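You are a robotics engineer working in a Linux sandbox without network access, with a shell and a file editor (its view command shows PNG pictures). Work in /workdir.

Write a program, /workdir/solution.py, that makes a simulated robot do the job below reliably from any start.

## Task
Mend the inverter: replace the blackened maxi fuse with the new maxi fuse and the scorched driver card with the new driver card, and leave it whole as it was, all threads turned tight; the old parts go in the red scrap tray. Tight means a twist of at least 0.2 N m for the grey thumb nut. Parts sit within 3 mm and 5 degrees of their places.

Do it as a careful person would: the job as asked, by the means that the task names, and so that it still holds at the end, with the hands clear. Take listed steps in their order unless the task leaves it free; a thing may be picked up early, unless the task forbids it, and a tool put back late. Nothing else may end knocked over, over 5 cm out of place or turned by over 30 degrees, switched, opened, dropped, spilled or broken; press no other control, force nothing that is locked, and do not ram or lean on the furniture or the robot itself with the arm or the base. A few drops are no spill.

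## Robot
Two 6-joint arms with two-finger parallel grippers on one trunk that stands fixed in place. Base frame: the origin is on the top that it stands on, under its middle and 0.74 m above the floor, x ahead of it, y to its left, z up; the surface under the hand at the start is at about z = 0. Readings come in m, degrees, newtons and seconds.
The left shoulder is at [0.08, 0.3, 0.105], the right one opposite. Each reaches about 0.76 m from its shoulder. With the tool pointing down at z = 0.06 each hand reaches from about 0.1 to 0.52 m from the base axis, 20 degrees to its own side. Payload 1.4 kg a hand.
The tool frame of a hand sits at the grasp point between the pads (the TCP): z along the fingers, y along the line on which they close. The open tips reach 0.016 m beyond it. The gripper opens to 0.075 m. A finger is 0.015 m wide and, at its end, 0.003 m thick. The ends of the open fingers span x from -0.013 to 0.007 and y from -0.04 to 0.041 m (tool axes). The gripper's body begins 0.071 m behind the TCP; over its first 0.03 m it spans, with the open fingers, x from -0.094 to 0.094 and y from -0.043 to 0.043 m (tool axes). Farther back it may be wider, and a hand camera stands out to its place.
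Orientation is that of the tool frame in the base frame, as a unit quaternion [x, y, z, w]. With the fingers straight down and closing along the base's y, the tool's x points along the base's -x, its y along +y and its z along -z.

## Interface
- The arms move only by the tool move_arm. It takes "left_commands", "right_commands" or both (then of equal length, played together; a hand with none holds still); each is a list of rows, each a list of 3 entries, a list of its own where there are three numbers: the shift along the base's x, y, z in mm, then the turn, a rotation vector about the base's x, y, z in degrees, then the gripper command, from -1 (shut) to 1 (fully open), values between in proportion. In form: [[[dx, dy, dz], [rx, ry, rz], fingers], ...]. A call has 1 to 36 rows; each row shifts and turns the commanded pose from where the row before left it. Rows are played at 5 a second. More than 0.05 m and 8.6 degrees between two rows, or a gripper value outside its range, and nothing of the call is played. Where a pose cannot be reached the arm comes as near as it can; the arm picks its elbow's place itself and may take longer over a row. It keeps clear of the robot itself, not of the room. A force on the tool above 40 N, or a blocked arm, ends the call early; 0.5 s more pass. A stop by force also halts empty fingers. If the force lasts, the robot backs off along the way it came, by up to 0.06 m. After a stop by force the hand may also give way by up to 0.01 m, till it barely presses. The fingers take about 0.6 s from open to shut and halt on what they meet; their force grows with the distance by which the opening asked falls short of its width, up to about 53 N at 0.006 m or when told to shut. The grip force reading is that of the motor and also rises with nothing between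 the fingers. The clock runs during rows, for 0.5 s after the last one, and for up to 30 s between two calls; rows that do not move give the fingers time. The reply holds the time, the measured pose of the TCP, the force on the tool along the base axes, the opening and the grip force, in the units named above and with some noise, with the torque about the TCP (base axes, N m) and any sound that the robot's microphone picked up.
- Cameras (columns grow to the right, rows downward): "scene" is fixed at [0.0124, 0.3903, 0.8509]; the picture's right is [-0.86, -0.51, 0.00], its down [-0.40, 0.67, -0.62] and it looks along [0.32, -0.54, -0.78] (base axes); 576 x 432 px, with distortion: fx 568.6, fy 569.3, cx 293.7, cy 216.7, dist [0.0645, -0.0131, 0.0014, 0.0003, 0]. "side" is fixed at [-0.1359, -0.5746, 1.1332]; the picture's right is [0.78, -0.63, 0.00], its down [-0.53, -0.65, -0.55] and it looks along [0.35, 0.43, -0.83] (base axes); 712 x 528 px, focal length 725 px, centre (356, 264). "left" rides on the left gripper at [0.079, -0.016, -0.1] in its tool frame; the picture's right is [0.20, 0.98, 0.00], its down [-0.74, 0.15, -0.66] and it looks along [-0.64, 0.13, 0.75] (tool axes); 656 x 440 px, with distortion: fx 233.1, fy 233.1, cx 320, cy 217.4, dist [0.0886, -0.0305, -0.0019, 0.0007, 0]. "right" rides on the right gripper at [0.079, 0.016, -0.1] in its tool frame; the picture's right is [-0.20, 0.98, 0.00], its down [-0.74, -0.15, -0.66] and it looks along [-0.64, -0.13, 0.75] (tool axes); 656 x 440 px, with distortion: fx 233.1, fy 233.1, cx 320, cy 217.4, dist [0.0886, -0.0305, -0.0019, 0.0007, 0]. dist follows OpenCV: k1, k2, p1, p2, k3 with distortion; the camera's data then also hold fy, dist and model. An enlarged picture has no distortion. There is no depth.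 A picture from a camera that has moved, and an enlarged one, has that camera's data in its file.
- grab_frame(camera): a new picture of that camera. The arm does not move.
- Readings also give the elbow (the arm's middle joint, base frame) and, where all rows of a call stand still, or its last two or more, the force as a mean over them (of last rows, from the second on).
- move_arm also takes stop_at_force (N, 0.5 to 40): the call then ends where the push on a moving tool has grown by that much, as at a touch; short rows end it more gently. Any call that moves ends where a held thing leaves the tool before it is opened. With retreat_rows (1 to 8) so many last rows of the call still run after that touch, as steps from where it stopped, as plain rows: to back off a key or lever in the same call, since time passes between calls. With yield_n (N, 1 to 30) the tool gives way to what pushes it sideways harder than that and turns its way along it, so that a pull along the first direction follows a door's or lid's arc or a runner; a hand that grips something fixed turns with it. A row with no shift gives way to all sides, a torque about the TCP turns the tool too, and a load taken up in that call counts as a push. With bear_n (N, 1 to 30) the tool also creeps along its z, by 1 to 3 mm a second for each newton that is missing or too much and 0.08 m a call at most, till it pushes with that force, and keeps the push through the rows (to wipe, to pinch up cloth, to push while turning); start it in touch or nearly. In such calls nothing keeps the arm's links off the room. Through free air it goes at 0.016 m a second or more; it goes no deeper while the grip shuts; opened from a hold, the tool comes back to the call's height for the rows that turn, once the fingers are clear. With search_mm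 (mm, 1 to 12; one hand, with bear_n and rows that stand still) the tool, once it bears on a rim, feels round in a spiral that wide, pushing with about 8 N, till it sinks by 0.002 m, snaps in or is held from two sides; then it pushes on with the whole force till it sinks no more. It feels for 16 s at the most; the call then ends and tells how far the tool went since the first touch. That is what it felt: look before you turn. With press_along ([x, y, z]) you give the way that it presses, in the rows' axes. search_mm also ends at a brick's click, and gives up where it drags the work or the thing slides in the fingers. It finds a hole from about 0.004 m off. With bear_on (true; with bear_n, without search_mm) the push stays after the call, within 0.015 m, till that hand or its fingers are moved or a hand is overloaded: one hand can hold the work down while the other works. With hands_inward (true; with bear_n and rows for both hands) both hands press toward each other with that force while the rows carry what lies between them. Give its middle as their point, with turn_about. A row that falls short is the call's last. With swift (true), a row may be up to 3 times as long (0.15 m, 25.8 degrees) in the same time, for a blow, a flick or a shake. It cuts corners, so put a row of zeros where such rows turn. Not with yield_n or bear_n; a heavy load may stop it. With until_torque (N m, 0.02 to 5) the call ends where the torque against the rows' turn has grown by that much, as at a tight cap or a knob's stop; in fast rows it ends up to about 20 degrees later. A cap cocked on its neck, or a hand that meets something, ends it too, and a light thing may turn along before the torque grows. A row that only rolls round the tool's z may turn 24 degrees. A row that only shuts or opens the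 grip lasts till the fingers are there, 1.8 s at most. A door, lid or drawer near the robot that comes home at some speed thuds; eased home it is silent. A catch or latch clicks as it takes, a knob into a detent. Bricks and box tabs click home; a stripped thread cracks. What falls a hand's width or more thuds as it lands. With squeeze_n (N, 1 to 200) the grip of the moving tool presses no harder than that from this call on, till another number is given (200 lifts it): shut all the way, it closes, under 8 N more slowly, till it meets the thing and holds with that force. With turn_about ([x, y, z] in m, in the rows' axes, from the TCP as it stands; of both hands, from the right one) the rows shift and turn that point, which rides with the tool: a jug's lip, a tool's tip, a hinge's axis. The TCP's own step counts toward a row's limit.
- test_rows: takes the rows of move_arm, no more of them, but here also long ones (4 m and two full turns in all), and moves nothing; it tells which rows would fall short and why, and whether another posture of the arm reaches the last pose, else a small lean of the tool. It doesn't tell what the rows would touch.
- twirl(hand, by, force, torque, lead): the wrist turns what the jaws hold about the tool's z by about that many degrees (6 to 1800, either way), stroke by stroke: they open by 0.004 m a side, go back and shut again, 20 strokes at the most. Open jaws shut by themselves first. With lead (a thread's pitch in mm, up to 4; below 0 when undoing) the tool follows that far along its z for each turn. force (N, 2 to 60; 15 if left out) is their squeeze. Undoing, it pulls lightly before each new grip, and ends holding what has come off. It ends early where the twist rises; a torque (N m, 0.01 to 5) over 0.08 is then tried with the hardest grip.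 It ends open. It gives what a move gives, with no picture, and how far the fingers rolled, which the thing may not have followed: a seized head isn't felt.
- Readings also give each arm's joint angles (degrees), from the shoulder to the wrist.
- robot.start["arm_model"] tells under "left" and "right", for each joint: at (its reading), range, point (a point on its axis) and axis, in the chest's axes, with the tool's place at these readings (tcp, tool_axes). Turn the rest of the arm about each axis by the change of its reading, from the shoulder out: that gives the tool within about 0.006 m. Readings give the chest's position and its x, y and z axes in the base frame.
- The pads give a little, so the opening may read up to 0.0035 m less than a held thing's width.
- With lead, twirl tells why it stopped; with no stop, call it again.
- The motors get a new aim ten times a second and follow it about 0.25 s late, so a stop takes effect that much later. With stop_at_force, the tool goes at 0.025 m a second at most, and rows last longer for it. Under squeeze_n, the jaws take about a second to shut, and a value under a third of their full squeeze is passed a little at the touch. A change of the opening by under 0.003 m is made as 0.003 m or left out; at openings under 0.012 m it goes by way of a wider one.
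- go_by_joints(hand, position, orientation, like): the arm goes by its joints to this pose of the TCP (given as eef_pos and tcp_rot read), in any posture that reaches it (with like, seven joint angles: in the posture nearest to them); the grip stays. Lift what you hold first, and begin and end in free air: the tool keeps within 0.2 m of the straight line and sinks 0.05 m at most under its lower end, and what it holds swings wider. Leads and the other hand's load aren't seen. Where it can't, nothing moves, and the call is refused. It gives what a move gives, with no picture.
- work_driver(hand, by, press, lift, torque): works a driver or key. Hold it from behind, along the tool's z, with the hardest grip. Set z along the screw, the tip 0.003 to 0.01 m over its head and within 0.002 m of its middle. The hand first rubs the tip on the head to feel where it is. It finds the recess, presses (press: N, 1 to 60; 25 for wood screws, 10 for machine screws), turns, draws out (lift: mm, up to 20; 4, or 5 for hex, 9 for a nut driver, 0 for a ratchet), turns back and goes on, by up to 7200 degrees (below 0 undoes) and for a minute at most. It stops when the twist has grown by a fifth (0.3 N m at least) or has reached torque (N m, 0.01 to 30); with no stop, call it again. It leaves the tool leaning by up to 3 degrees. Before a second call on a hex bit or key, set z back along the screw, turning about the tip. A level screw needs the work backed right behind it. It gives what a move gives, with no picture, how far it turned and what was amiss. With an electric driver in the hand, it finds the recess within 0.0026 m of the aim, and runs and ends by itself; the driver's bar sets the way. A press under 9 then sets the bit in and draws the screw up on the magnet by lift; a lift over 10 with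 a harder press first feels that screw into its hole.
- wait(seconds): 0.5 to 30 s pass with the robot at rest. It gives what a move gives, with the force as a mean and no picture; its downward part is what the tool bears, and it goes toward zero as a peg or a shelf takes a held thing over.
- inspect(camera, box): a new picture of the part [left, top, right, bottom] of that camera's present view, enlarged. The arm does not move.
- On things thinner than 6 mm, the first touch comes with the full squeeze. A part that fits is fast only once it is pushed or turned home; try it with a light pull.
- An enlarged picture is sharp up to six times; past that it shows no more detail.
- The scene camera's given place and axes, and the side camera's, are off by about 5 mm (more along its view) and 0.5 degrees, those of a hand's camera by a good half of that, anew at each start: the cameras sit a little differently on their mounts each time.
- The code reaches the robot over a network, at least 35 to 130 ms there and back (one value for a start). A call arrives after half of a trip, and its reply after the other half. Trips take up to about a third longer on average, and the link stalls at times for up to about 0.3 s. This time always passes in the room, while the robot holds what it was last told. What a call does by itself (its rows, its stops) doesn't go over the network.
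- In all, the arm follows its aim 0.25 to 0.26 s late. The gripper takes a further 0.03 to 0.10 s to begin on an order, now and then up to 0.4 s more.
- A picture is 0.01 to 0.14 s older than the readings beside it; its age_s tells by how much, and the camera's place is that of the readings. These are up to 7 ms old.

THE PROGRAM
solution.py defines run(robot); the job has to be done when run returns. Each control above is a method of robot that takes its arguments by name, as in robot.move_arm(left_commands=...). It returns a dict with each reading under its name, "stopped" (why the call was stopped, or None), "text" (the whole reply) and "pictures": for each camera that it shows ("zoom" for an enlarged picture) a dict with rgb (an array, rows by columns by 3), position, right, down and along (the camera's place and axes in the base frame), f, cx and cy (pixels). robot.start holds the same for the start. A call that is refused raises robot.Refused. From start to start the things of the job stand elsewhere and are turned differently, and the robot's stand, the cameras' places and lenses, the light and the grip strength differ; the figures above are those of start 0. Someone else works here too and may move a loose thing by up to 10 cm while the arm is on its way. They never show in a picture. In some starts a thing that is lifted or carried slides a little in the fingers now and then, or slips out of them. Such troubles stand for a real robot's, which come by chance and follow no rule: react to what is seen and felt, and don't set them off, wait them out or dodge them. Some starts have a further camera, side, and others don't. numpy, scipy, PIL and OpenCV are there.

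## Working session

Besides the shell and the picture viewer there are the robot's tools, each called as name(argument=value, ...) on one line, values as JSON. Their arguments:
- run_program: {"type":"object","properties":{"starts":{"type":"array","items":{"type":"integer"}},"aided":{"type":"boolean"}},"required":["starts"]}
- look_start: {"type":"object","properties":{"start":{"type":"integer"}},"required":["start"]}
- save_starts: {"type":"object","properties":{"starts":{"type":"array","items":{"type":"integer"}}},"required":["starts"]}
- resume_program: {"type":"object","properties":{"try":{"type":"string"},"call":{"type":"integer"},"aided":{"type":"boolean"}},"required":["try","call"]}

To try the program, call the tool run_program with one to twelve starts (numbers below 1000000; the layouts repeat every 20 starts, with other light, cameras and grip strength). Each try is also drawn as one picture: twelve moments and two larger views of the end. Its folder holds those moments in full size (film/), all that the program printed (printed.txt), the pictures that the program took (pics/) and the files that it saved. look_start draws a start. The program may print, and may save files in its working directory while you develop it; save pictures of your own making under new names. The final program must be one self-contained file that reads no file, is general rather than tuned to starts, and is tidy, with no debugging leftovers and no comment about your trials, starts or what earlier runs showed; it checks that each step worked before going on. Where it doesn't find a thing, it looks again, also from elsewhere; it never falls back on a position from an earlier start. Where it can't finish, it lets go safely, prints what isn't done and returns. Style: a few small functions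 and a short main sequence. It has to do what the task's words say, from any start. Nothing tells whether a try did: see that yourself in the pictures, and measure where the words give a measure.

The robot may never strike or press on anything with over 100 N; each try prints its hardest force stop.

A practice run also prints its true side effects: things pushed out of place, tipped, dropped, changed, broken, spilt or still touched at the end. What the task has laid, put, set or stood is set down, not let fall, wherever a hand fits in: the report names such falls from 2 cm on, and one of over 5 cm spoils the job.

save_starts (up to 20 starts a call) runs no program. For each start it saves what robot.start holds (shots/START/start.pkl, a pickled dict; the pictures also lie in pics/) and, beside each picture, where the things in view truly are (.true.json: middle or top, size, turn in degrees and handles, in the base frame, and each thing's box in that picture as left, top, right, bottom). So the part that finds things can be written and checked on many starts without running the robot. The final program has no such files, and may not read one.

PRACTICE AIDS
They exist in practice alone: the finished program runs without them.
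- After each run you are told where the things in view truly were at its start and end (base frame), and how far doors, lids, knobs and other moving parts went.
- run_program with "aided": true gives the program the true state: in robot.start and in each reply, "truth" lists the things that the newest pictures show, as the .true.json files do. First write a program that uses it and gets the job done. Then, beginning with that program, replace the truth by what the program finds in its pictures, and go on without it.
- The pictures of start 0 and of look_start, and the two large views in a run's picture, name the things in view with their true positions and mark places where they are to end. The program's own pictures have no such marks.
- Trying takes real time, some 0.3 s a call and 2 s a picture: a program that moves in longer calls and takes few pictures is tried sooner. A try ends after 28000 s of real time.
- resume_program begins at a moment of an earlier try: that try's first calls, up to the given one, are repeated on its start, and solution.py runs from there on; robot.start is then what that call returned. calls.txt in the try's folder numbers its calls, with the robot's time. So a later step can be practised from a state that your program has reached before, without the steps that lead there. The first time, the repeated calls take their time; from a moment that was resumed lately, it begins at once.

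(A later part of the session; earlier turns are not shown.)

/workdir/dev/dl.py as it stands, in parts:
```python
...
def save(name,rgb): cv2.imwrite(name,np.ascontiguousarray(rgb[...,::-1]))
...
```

View /tmp/m226.png

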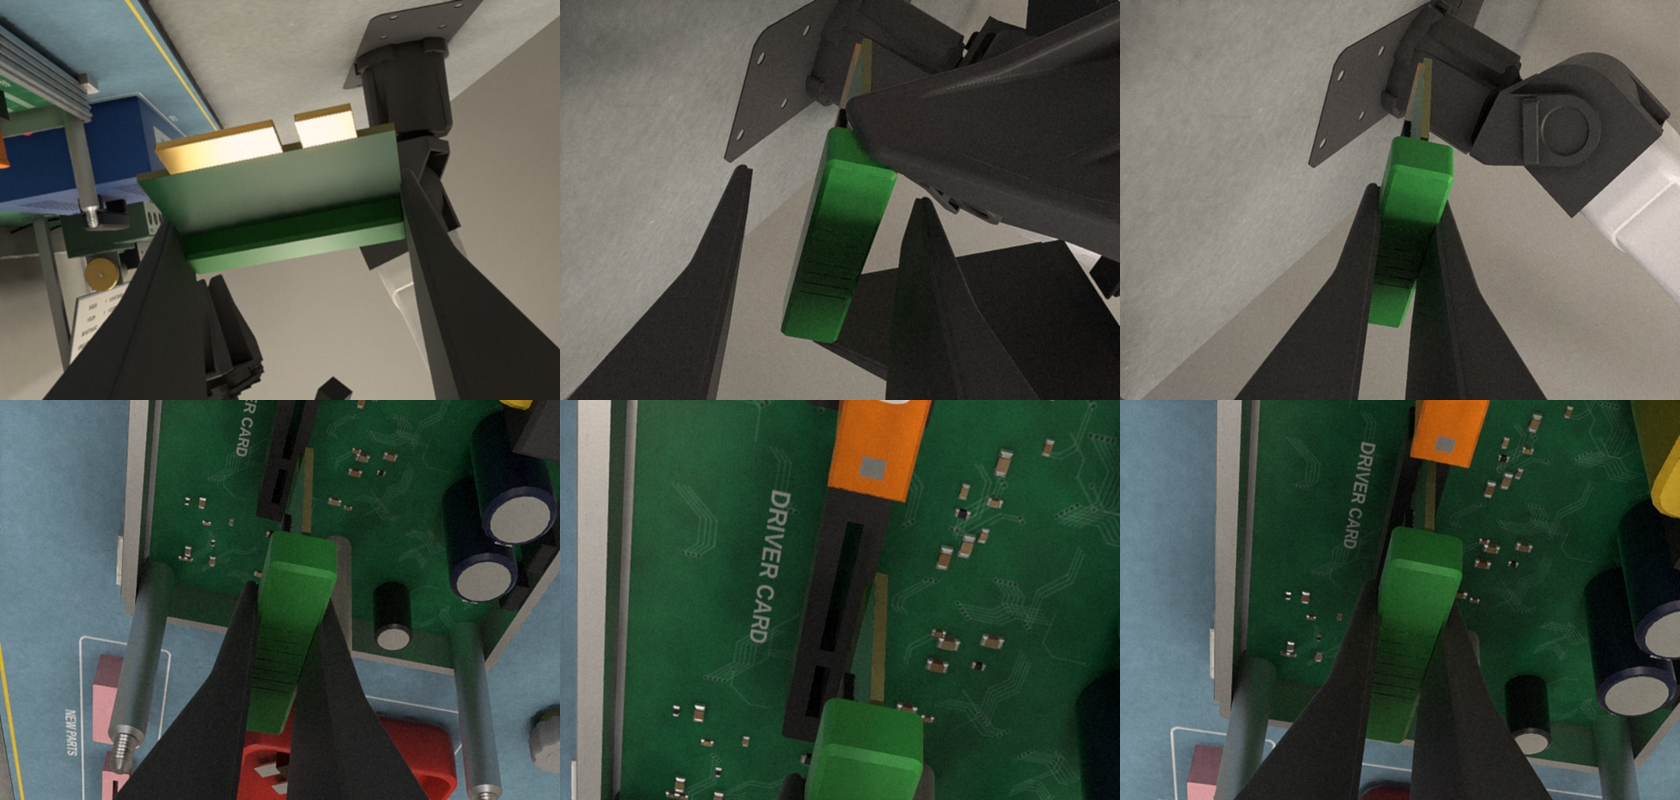

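```bash
cd /workdir; python3 - <<'E'
from PIL import Image
ns=['812_left','813_zoom','819_left','820_zoom','826_zoom','834_zoom']
ims=[Image.open(f'runs/049_start226/pics/{n}.png').convert('RGB').resize((560,400)) for n in ns]
M=Image.new('RGB',(1680,800))
for i,im in enumerate(ims): M.paste(im,((i%3)*560,(i//3)*400))
M.save('/tmp/m226.png')
E
sed -n 900,1400p solution.py
```

```text
        for tilt in self.tilts:
            middle = self.resting(picture, centres[best], tilt)
            misfit = {yaw: abs(self.silhouette(picture, inv(picture.frame) @ self.laid(middle, yaw, tilt)) - patch).sum()
                      for yaw in range(-90, 270 if tilt else 90, 6)}
            first, spread = min(misfit, key=misfit.get), [6, 8, 8, 8, 4, 4] if tilt else [15, 15, 6, 3, 3, 6]
            backward = [yaw for yaw in misfit if abs(wrap(yaw - first)) > 140]
            for yaw in (first, min(backward, key=misfit.get)) if tilt else (first,):
                found.append((*self.track(picture, self.laid(middle, yaw, tilt), spread, screens, 3 if tilt else 8), tilt))
        frame, score, tilt = max(found, key=lambda entry: entry[1])
        return self.grounded(picture, frame, tilt) if norm(self.size) < 100 else frame, score


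class Nut(Thing):
    """A thumb nut. Once upset, its brass hub tells whether it lies on its head, and its plain top whether it leans."""

    LEAN = 46

    def __init__(self, stud):
        super().__init__('nut', self.metal, (*stud, 97), [0], 1, [prism(12.6, 0, -10)], [prism(7.3, -9, -17)], knurl=.6)

    def metal(self, picture):
        red, green, blue = blur(picture.rgb, 1).transpose(2, 0, 1) + 1
        mask = (red > .82 * blue) & (red < 1.1 * blue + 7) & (red > .85 * green)
        if self.upset:
            mask |= tinted(picture, (25, 60), .1) & (cv2.dilate(brass(picture), np.ones((9, 9))) > 0)
        return solid_parts(picture, mask, .018)

    def left_at(self, frame):
        place = apply(frame, self.middle)
        self.lost = self.upset = slant(frame) > 14
        self.frame = frame if self.upset else self.laid(np.r_[place[:2], ground(place) + self.height], 0, 0)

    def seen_at(self, frame, eye, spread):
        """Its outline tells its direction well, its distance poorly and its lean not at all."""
        place, axes = apply(frame, self.middle), self.frame[:3, :3] * spread[:3]
        doubt, blurred = axes @ axes.T, 4 * (place - eye) / norm(place - eye)
        gain = doubt @ np.linalg.inv(doubt + np.outer(blurred, blurred) + np.eye(3) / 4)
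        self.frame = shifted(self.frame, gain @ (place - self.place))

    def lying(self, picture, near, screens=()):
        frame, score = super().lying(picture, near, screens)
        if not self.upset or score < .2:
            return frame, score
        shape = self.silhouette(picture, inv(picture.frame) @ frame)
        on_head = (brass(picture) * shape).sum() > .13 * shape.sum()
        shades = np.log(blur(picture.rgb.sum(2), 1.5) + 30)
        top, found = np.vstack([circle(0 * Z, radius)[:, :3] for radius in (3, 5.5, 9, 10.5)]), []
        for yaw, tilt in [(0, 180)] if on_head else [(0, 0)] + [(yaw, self.LEAN) for yaw in range(0, 360, 15)]:
            start = self.grounded(picture, self.laid(apply(frame, self.middle), yaw, tilt), tilt)
            lie, score = self.track(picture, start, [3, 3, 3, 2, 2, 1], screens, 0)
            uneven = 0 if on_head else sample(shades, picture.project(apply(lie, top))[None]).std()
            found.append((score - 3 * min(uneven, .15) - .04 * (tilt == self.LEAN), self.grounded(picture, lie, tilt), score))
        return max(found, key=lambda entry: entry[0])[1:]


def ground(place):
    """Height of the board or the table under something that lies at a place."""
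    return float(np.interp(max(abs(place[0] - 50) - 165, abs(place[1]) - 385), [0, 20], [8, 0]))


def hue(low, high, least):
    return lambda picture: tinted(picture, (low, high), least)


def card_green(picture):
    """Both of the card's greens, or only that of its head where the inverter's own circuit board fills the view."""
    mask = tinted(picture, (95, 165), .33)
    return mask if mask.mean() < .2 else tinted(picture, (95, 134), .33)


def solid_parts(picture, mask, size):
    """A mask without its specks and threads; size is their greatest width as an angle."""
    width = 2 * int(picture.focal[0] * size / 2) + 1
    return cv2.morphologyEx(mask.astype(np.uint8), cv2.MORPH_OPEN, cv2.getStructuringElement(cv2.MORPH_ELLIPSE, (width, width)))


def brass(picture):
    return solid_parts(picture, tinted(picture, (32, 47), .35), .018)


def burnt(picture):
    red, green, blue = blur(picture.rgb, 1).transpose(2, 0, 1) + 1
    mask = (red > 1.15 * blue) & (green > .95 * blue) & (red > .9 * green) & (red < 1.8 * green) & (red + green < 230)
    return solid_parts(picture, mask, .009)


def prism(radius, top, bottom):
    return np.vstack([circle((0, 0, z), radius, 20)[:, :3] for z in (top, bottom)])


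def maxi_fuse(name, colour):
    return Thing(name, colour, (-23.5, 30, 54), [-90], 1, [block(4.48, 14.6, 0, -2), block(4.17, 14.24, -1, -21.45)],
                 [block(.4, 4.13, -21, -33.85) + y * Y for y in (-8.34, 8.34)],
                 [rectangle(-1.45, 1.45, y - 1.27, y + 1.27, .6, .6) for y in (-11.12, 11.12)])


def driver_card(name, colour):
    return Thing(name, colour, (-21.5, -24, 61), [-80, 80], 1, [block(6, 25, 0, -9, 1.8, .9), block(.85, 25, -8, -32)],
                 [block(.8, half, -31, -39.8) + y * Y for y, half in ((-13, 5), (7, 11))])


def socket(seat, x, y, slots):
    return Thing('socket', lambda picture: ~tinted(picture, (95, 185), .3), seat, [0], 1, [block(x, y, 0, 17 - seat[2])], [],
                 [rectangle(-half_x, half_x, middle - half_y, middle + half_y, 0, 1) for middle, half_x, half_y in slots])


STUDS = [(x, y) for y in (86, -86) for x in (-51, 51)]
PINS = [(0, -62), (0, 62)]
FUSE, OLD_FUSE = maxi_fuse('new fuse', hue(10, 40, .25)), maxi_fuse('old fuse', burnt)
CARD, OLD_CARD = driver_card('new card', card_green), driver_card('old card', burnt)
COVER = Thing('cover', hue(205, 240, .58), (0, 0, 104), [0], 3, [block(60, 95, -24, -74, 3)], [block(8, 43, 0, -10)],
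              [circle((*stud, -24), 3.5, 12) for stud in STUDS])
GUARD = Thing('guard', hue(20, 85, .11), (0, 0, 75), [0], 2, [block(44, 70, -9, -12, 6), block(7, 21, 0, -10, 3)], [],
              [circle((*pin, -9), 2.8, 12) for pin in PINS])
NUTS = [Nut(stud) for stud in STUDS]
TRAY = Thing('tray', hue(-15, 12, .5), (0, 0, -99), [0], 3, [block(65, 45, 0, -25, 12)])
SOCKETS = {FUSE: socket((-23.5, 30, 32.7), 8.15, 18.5, [(y, .75, 4.4) for y in (-8.3, 8.3)]),
           CARD: socket((-21.5, -24, 29), 4.5, 24, [(-13, 1.1, 5.35), (7, 1.1, 11.3)])}
THINGS = [FUSE, CARD, OLD_FUSE, OLD_CARD, COVER, GUARD, TRAY, *NUTS]

# ---------------------------------------------------------------- what stands in the way

ROOM = [box((0, 0), (900, 900), -7), box((50, 0), (162, 382), 2),
        Solid(np.array([(x, y, z) for x, z in ((222, 0), (415, 0), (415, 265)) for y in (-260, 260)])),
        box((0, -770), (900, 100), 900), Solid(block(200, 200, 900, 250) + (235, 625, 0))]
FIXTURES = ([box((x, y), half, 22) for x in (-62, 177) for y, half in ((-165, (9, 19)), (-240, (5, 25)))]
            + [box((138, 245), (35, 50), 12), box((0, 5), (63, 104), 32), box((27, 0), (22, 75), 52)]
            + [box(pin, (4, 4), 72) for pin in PINS])
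PILLARS = [box(stud, (4, 4), 87) for stud in STUDS]
LEANS = (15, 0, 30, 40, -15, -28)
TRIES = ((0, 0, 0), (0, 0, 0), (2, 0, 0), (-2, 0, 0), (0, 2, 0), (0, -2, 0))
PARKING = {COVER: (-12, 245, 82), GUARD: (138, 245, 28)}


def obstacles(*apart):
    return [thing for thing in ROOM + FIXTURES + PILLARS + [thing for thing in THINGS if not thing.lost] if thing not in apart]


def descent(hand, frame):
    """A pose, and those on the way down to it."""
    return [frame] + [hand.eased(shifted(frame, Z * up)) for up in np.arange(SAFE - frame[2, 3], 5, -28)]

# ---------------------------------------------------------------- looking


def withdraw(hand):
    """Park an arm beside its end of the board."""
    foot = hand.placed[:3, 3]
    aside = max(0, hand.side * foot[1] + (440 if hand.side > 0 else 285))
    place = foot + (max(205 ** 2 - aside ** 2, 70 ** 2) ** .5, -hand.side * aside, 45)
    if norm(hand.place - place) > 40:
        hand.travel(tool(place, hand.bearing(place), 10))


def screens(thing, eye):
    """The blocks of other things that lie next to a thing or hide some of it."""
    points = apply(thing.frame, thing.wires[::5, :3])
    return [apply(other.frame, solid.points) for other in THINGS if other is not thing and not other.lost
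            for solid in other.body + other.trim if norm(other.place - thing.place) < 80
            or solid.hides(apply(inv(other.frame), points), apply(inv(other.frame), eye)).any()]


def better(*found):
    """Of some poses, each with its score, the best."""
    return max(found, key=lambda entry: entry[1])


def see(hand, thing, spread, tries=8):
    """Look closely for a thing near the pose that it is thought to have, and correct that pose."""
    picture = hand.zoom(thing.place, (.5 * norm(thing.size) + 2.5 * max(spread[:3])) * (2 if thing in NUTS else 1))
    fingers = hand.fingers(hand.true())
    if hand.other.load is thing:
        fingers += hand.other.fingers(thing.frame @ inv(hand.other.held))
    fingers += screens(thing, picture.frame[:3, 3])
    frame, score = thing.track(picture, thing.frame, spread, fingers, tries)
    if score < .5 and tries:
        frame, score = better((frame, score), thing.track(picture, thing.frame, 2 * np.array(spread), fingers, 24))
    if score > .3:
        thing.seen_at(frame, picture.frame[:3, 3], spread)
        if hand.load is thing:
            hand.held = inv(hand.true()) @ thing.frame
    return score > .3


def sight_gap(hand, frame, place, *apart):
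    """How closely the line from a place to the camera of a hand at a pose passes what may hide that place."""
    way = np.linspace(place + 10 * Z, (frame @ hand.mount)[:3, 3], 24)
    return min(thing.distance(way).min() for thing in (COVER, *NUTS, *FIXTURES[5:7]) if thing in obstacles(*apart))


def hover(hand, place, thing=None):
    """Look down on a place, with the board in view if that can be; whether the hand has room to do so."""
    toward = heading(np.array([110, np.clip(place[1], -250, 250), 0]) - place)
    least = place[2] + max(70, norm(thing.size) * .7) if thing and not hand.load else SAFE
    back = pose(X * max(0, norm(thing.size) - 70) / 4) if thing else pose()
    outward, options = turn(Z * hand.bearing(place)) @ X, []
    yaws, heights = hand.bearing(place) + np.arange(-100, 101, 20), (least, least + 30, max(least, SAFE) + 20)
    for yaw, height, out in itertools.product(yaws, heights, (0, 50)):
        frame = hand.eased(tool((*(place + out * outward)[:2], height), yaw) @ back)
        hidden = np.clip(17 - sight_gap(hand, frame, place, thing), 0, 14)
        cost = abs(wrap(yaw - toward)) / 30 + height / 25 + out / 10 + hidden
        options.append((cost, 75, descent(hand, frame)))
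    if hand.best(options, obstacles(hand.load), 20)[0] is None:
        return False
    withdraw(hand.other)
    if not hand.load:
        hand.opening(75)
    hand.travel(hand.choose(options, obstacles(hand.load), 20)[1][0])
    hand.locate()
    return True


def look_at(hands, place, thing=None):
    """Hover over a place with the nearer hand, or with the other if it is hardly farther; returns the hand that does."""
    distances = [norm(place - hand.placed[:3, 3]) for hand in hands]
    for distance, hand in sorted(zip(distances, hands), key=lambda entry: entry[0]):
        if distance < min(distances) + 220 and hover(hand, place, thing):
            return hand


def fixed_pictures(robot):
    for name in ('scene', 'side'):
        if name in robot.start['pictures']:
            data = robot.grab_frame(camera=name)['pictures'][name]
            yield Picture(data, white_balance(data['rgb'], (1.015, 1, .95)))


def views(hands, near):
    """Pictures of the table: from the hands as they are, from the fixed cameras, and from the hands round a place."""
    for hand in sorted(hands, key=lambda hand: norm(hand.place - near)):
        yield hand.picture()
    for hand in hands:
        withdraw(hand)
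    for picture in fixed_pictures(hands[0].robot):
        picture.frame = hands[0].base @ picture.frame
        yield picture
    places = itertools.product((-230, -100, 30, 150), range(-360, 361, 120), [60])
    for place in sorted(places, key=lambda place: norm(place - near))[:10]:
        hand = look_at(hands, np.array(place, float))
        if hand:
            yield hand.picture()


def sightings(hands, thing):
    """Places where a thing may lie: by where it was last, then wherever a patch of its colour and size shows."""
    near, area, level = thing.place, np.prod(np.sort(thing.size)[1:]), thing.height + 6
    if near[2] > 0:
        if norm((near - thing.seat[:3, 3])[:2]) < 45:
            yield apply(thing.seat, thing.middle)
        yield np.r_[near[:2], ground(near) + thing.height]
    for picture in views(hands, near):
        places = [thing.resting(picture, picture.project(np.r_[rim.mean(0), level]), thing.tilts[0])
                  for rim in patches(picture, thing.colour(picture), level) if .2 < cv2.contourArea(rim) / area < 2.5]
        places = [place for place in places if -385 < place[0] < 225 and norm(place - near) < (280 if near[2] > 0 else 500)]
        yield from sorted(places, key=lambda place: norm(place - near))[:3]


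def mistaken(thing, place):
    """Whether another nut lies at a place where a nut is looked for."""
    return thing in NUTS and any(norm((nut.place - place)[:2]) < 18 for nut in NUTS if nut is not thing and not nut.lost)


def look_alikes(thing):
    """The blocks of other things that may be taken for a nut."""
    blocks = [(nut, *nut.body) for nut in NUTS if nut is not thing] + [(COVER, *COVER.trim)] if thing in NUTS else []
    return [apply(other.frame, solid.points) for other, solid in blocks if not other.lost]


def make_out(hands, thing, place):
    """Look at a place from close by; whether the thing lies there or next to it."""
    for _ in range(2):
        hand = look_at(hands, place, thing)
        if not hand:
            break
        picture, fingers = hand.zoom(place, .5 * norm(thing.size) + 22), hand.fingers(hand.true()) + look_alikes(thing)
        frame, score = thing.lying(picture, place, fingers)
        if norm((place - thing.seat[:3, 3])[:2]) < 30:
            frame, score = better((frame, score), thing.track(picture, thing.seat, [8, 8, 8, 4, 4, 6], fingers, 16),
                                  thing.track(picture, shifted(thing.seat, 6 * Z), [2, 2, 6, 3, 3, 1], fingers, 8))
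        place, expected = apply(frame, thing.middle), place
        if score < .25 or mistaken(thing, place):
            break
        if score > .45 and norm(place - expected) < 15 + norm(thing.size) / 10:
            thing.frame, thing.lost = frame, False
            return True
    return False


def find(hand, thing):
    """Find how a thing lies, if that is not known."""
    hands, tried = (hand, hand.other), []
    for place in sightings(hands, thing) if thing.lost else ():
        if all(norm((place - other)[:2]) > 20 for other in tried) and not mistaken(thing, place):
            tried.append(place)
            if make_out(hands, thing, place) or len(tried) > 12:
                break
    if thing.lost:
        thing.upset = True
        raise Failed(f'the {thing.name} is not to be seen')

# ---------------------------------------------------------------- taking and setting down


def close_on(hand, thing, width, opening=0):
    hand.jaws(opening)
    if abs(hand.width - width + .8) > 2.5:
        raise Failed(f'the fingers have missed the {thing.name}')
    hand.load, hand.held, hand.span, thing.lost = thing, inv(hand.true()) @ thing.frame, hand.width, False


def release(hand, by=18):
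    hand.load = None
    hand.jaws(hand.width + by)


def come_down(hand, grip, over=18):
    hand.glide(shifted(grip, Z * over))
    hand.settle(shifted(grip, Z * over), 1, 1.2)
    hand.glide(grip, 5)


def reach_for(hand, thing, grip, opening, unseen):
    """Bring the open fingers round a thing, after looking from close by that it is still there, unless it may go unseen."""
    hand.opening(opening)
    hand.travel(shifted(grip, 30 * Z))
    hand.locate()
    before, middle = thing.frame, thing.place
    if not (unseen or see(hand, thing, np.r_[abs(before[:3, :3].T) @ (5, 5, 2), 3, 3, 3])) or norm(thing.place - middle) > 15:
        return False
    yaw = angles(thing.frame[:3, :3] @ before[:3, :3].T)[2] * (thing not in NUTS)
    come_down(hand, pose(thing.place, turn(Z * yaw)) @ shifted(grip, -middle))
    return True


def take(hand, thing, grips):
    """Grip a loose thing. grips(hand, thing) gives the ways to do so, as (cost, opening, poses, width)."""
    def blind(grip):
        return sight_gap(hand, shifted(grip, 30 * Z), thing.place, thing) < 6

    for again in range(3):
        if hand.load is not thing:
            find(hand, thing)
            withdraw(hand.other)
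            options = [(cost + 3 * blind(frames[0]), opening, frames, width)
                       for cost, opening, frames, width in grips(hand, thing)]
            thing.lost = True
            opening, (grip, *_), width = hand.choose(options, obstacles(thing), 6)
            if reach_for(hand, thing, grip, opening, again and (thing.upset or blind(grip))):
                close_on(hand, thing, width)
    if hand.load is not thing:
        raise Failed(f'the {thing.name} does not stay in its place')


def carry(hand, frame, over):
    """Carry the load to a height over a pose, then look where the hand is and how the load sits in it."""
    height = max(SAFE, 105 + hand.place[2] - hand.load.lowest(hand.load.frame))
    hand.travel(shifted(frame, Z * over) @ inv(hand.held), height)
    hand.locate()
    see(hand, hand.load, [2, 2, 4, 3, 3, 3] if hand.load in NUTS else [3] * 6)


def set_down(hand, frame):
    """Set the load down so that it touches what it would touch at a pose."""
    thing = hand.load
    carry(hand, frame, 16)
    target = hand.eased(frame @ inv(hand.held))
    target = shifted(target, Z * (thing.lowest(frame) - thing.lowest(target @ hand.held)))
    hand.settle(shifted(target, Z * 16), 2, 2)
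    hand.glide(shifted(target, -Z * 3), 4)
    thing.left_at(shifted(frame, (thing.place - apply(frame, thing.middle)) * (X + Y)))
    release(hand)
    hand.rise(SAFE)


def shoves(hand, thing):
    """Ways to shove a thing away from the arm's foot with the shut fingertips; the cheapest keep it off the board's edge."""
    bearing, middle = hand.bearing(thing.place), apply(thing.frame, -9 * Z)
    for aside, lean, roll in itertools.product((-60, 60, -75, 75, -90, 90), (10, 20, 30, 40), range(-90, 91, 20)):
        way = turn(Z * (bearing + aside)) @ X
        spot, end = middle - way * (thing.size.max() / 2 + 15), middle + 75 * way
        touch = tool((*spot[:2], ground(spot)), hand.bearing(spot), -lean) @ twist((0, 0, 0, 0, 0, roll)) @ pose((-3.5, 0, -16))
        outside = shifted(touch, turn(Z * bearing) @ (90, 0, 30))
        if touch[:3, 0] @ way > -.3:
            cost = lean / 20 + max(0, ground(end) - ground(spot)) - PLINTH.distance(apply(inv(hand.placed), end)) / 10
            yield cost, 4, [touch, shifted(touch, 30 * Z), shifted(touch, 90 * way), *descent(hand, outside)], 90 * way


def shove_out(hand, thing):
    """Feel for the ground beside a thing that lies too close to the arm's foot, and sweep it out from just above that."""
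    _, (touch, over, end, outside, *_), way = hand.choose(shoves(hand, thing), obstacles(thing))
    hand.opening(0)
    hand.travel(outside)
    hand.glide(over, 6)
    hand.glide(touch, 4)
    start = shifted(hand.true(), 2 * Z)
    for frame in (start, shifted(start, way), shifted(end, 30 * Z), outside):
        hand.glide(frame, 6)
    thing.frame, thing.lost = shifted(thing.frame, .8 * way), True


def take_somehow(hand, thing, grips):
    """Lift a loose thing, with the other hand if that one holds it or can take it better; returns the hand that has it."""
    def merit(hand):
        return hand.best(grips(hand, thing), obstacles(thing), 6)[1]

    holder = hand.other if hand.other.load else hand
    if not holder.load:
        find(hand, thing)
        if merit(hand) < 0:
            withdraw(hand)
            holder = max(hand, hand.other, key=merit)
        for near in (hand, hand.other):
            if norm((thing.place - near.placed[:3, 3])[:2]) < 135 and merit(holder) == -np.inf:
                shove_out(near, thing)
                holder = near
        take(holder, thing, grips)
        holder.glide(shifted(holder.true(), 30 * Z), 6)
    return holder


def pick_up(hand, thing, grips, suits, better_place):
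    """Get a loose thing into a hand in a grip that suits; if it lies badly for that, it is first laid in a better place."""
    for _ in range(5):
        holder = take_somehow(hand, thing, grips)
        if holder is hand and suits(hand):
            return
        set_down(holder, better_place(holder, hand))
    raise Failed(f'the {thing.name} cannot be taken the right way')

# ---------------------------------------------------------------- the nuts


def on_knob(top, yaw):
    """The tool's pose on a nut. Its lean puts the wrist right above the nut."""
    return tool(top - 5 * Z, yaw, 15) @ pose(-8 * Z)


def headings(hand, top):
    """The headings, from least to greatest, through which the hand can turn a nut."""
    def reach(sense):
        yaws = hand.bearing(top) + sense * np.arange(0, 130, 2)
        return list(itertools.takewhile(lambda yaw: hand.room(on_knob(top, yaw)) > 4, yaws))[-1]
    return reach(-1), reach(1)


def stroke(hand, top, start, end, grip=on_knob(0 * Z, 0)):
    return [hand.joints(pose(top, turn(Z * yaw)) @ grip) for yaw in np.linspace(start, end, int(abs(end - start) / 21) + 2)[1:]]


def nearest(hands, place):
    hand = min(hands, key=lambda hand: norm(place - hand.placed[:3, 3]))
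    withdraw(hand.other)
    return hand


def comes_free(hand):
    """Pull lightly, and again till what the fingers hold either comes along or holds back."""
    start = hand.true()
    for force in (5, 6, 7, 8, 9):
        hand.push(force * Z)
        risen, pull = hand.place[2] - start[2, 3], -hand.force[2]
        if risen > 11 or pull > (5.5 if risen < 3 else 10):
            break
    free = risen > 6 and pull < 6 and hand.squeeze > 8
    hand.let_up()
    if risen > 3 and not free:
        hand.glide(start, 3)
    return free


def askew(held):
    """How far the axis of a nut, at a pose in the tool's frame, is from the one that it is turned about."""
    return slant(on_knob(0 * Z, 0) @ held)


def ready_to_turn(hand):
    return askew(hand.held) < 11


def by_knob(hand, nut):
    """Ways to grip a loose nut; the cheapest hold it as it is turned."""
    knob = apply(nut.frame, -5 * Z)
    knob[2] = max(knob[2], nut.lowest(nut.frame) + 10.5)
    for turned, pitch in itertools.product(range(-105, 106, 15), LEANS):
        grip = tool(knob, hand.bearing(knob) + turned, pitch) @ pose(-8 * Z)
        if abs(grip[:3, 1] @ nut.frame[:3, 2]) < .17:
            yield abs(turned) / 30 + min(askew(inv(grip) @ nut.frame), 40 + abs(pitch - 40)) / 4, 44, descent(hand, grip), 25.8


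def nut_place(hand, taker):
    """A pose to put the held nut down at: in the taker's reach, as upright and as near its mark as can be."""
    nut, options = hand.load, []
    around = obstacles(nut, *ROOM[:2])
    reserved = [box(PARKING[thing], thing.size[:2] / 2 + 25, 60) for thing in PARKING]
    for x, y in itertools.product((118, 150, 90, -92, -150), range(-364, 365, 28)):
        top = np.array((x, y, ground((x, y)) + 17))
        retake = [(0, 44, [on_knob(top, taker.bearing(top))])]
        if min(thing.distance(top) for thing in around + reserved) > 30 and taker.best(retake, around)[1] > 4:
            for turned, pitch in itertools.product((0, -45, 45, -90, 90), LEANS):
                frame = tool(top, hand.bearing(top) + turned, pitch) @ hand.held
                frame = shifted(frame, np.r_[(top - apply(frame, nut.middle))[:2], ground(top) - nut.lowest(frame)])
```

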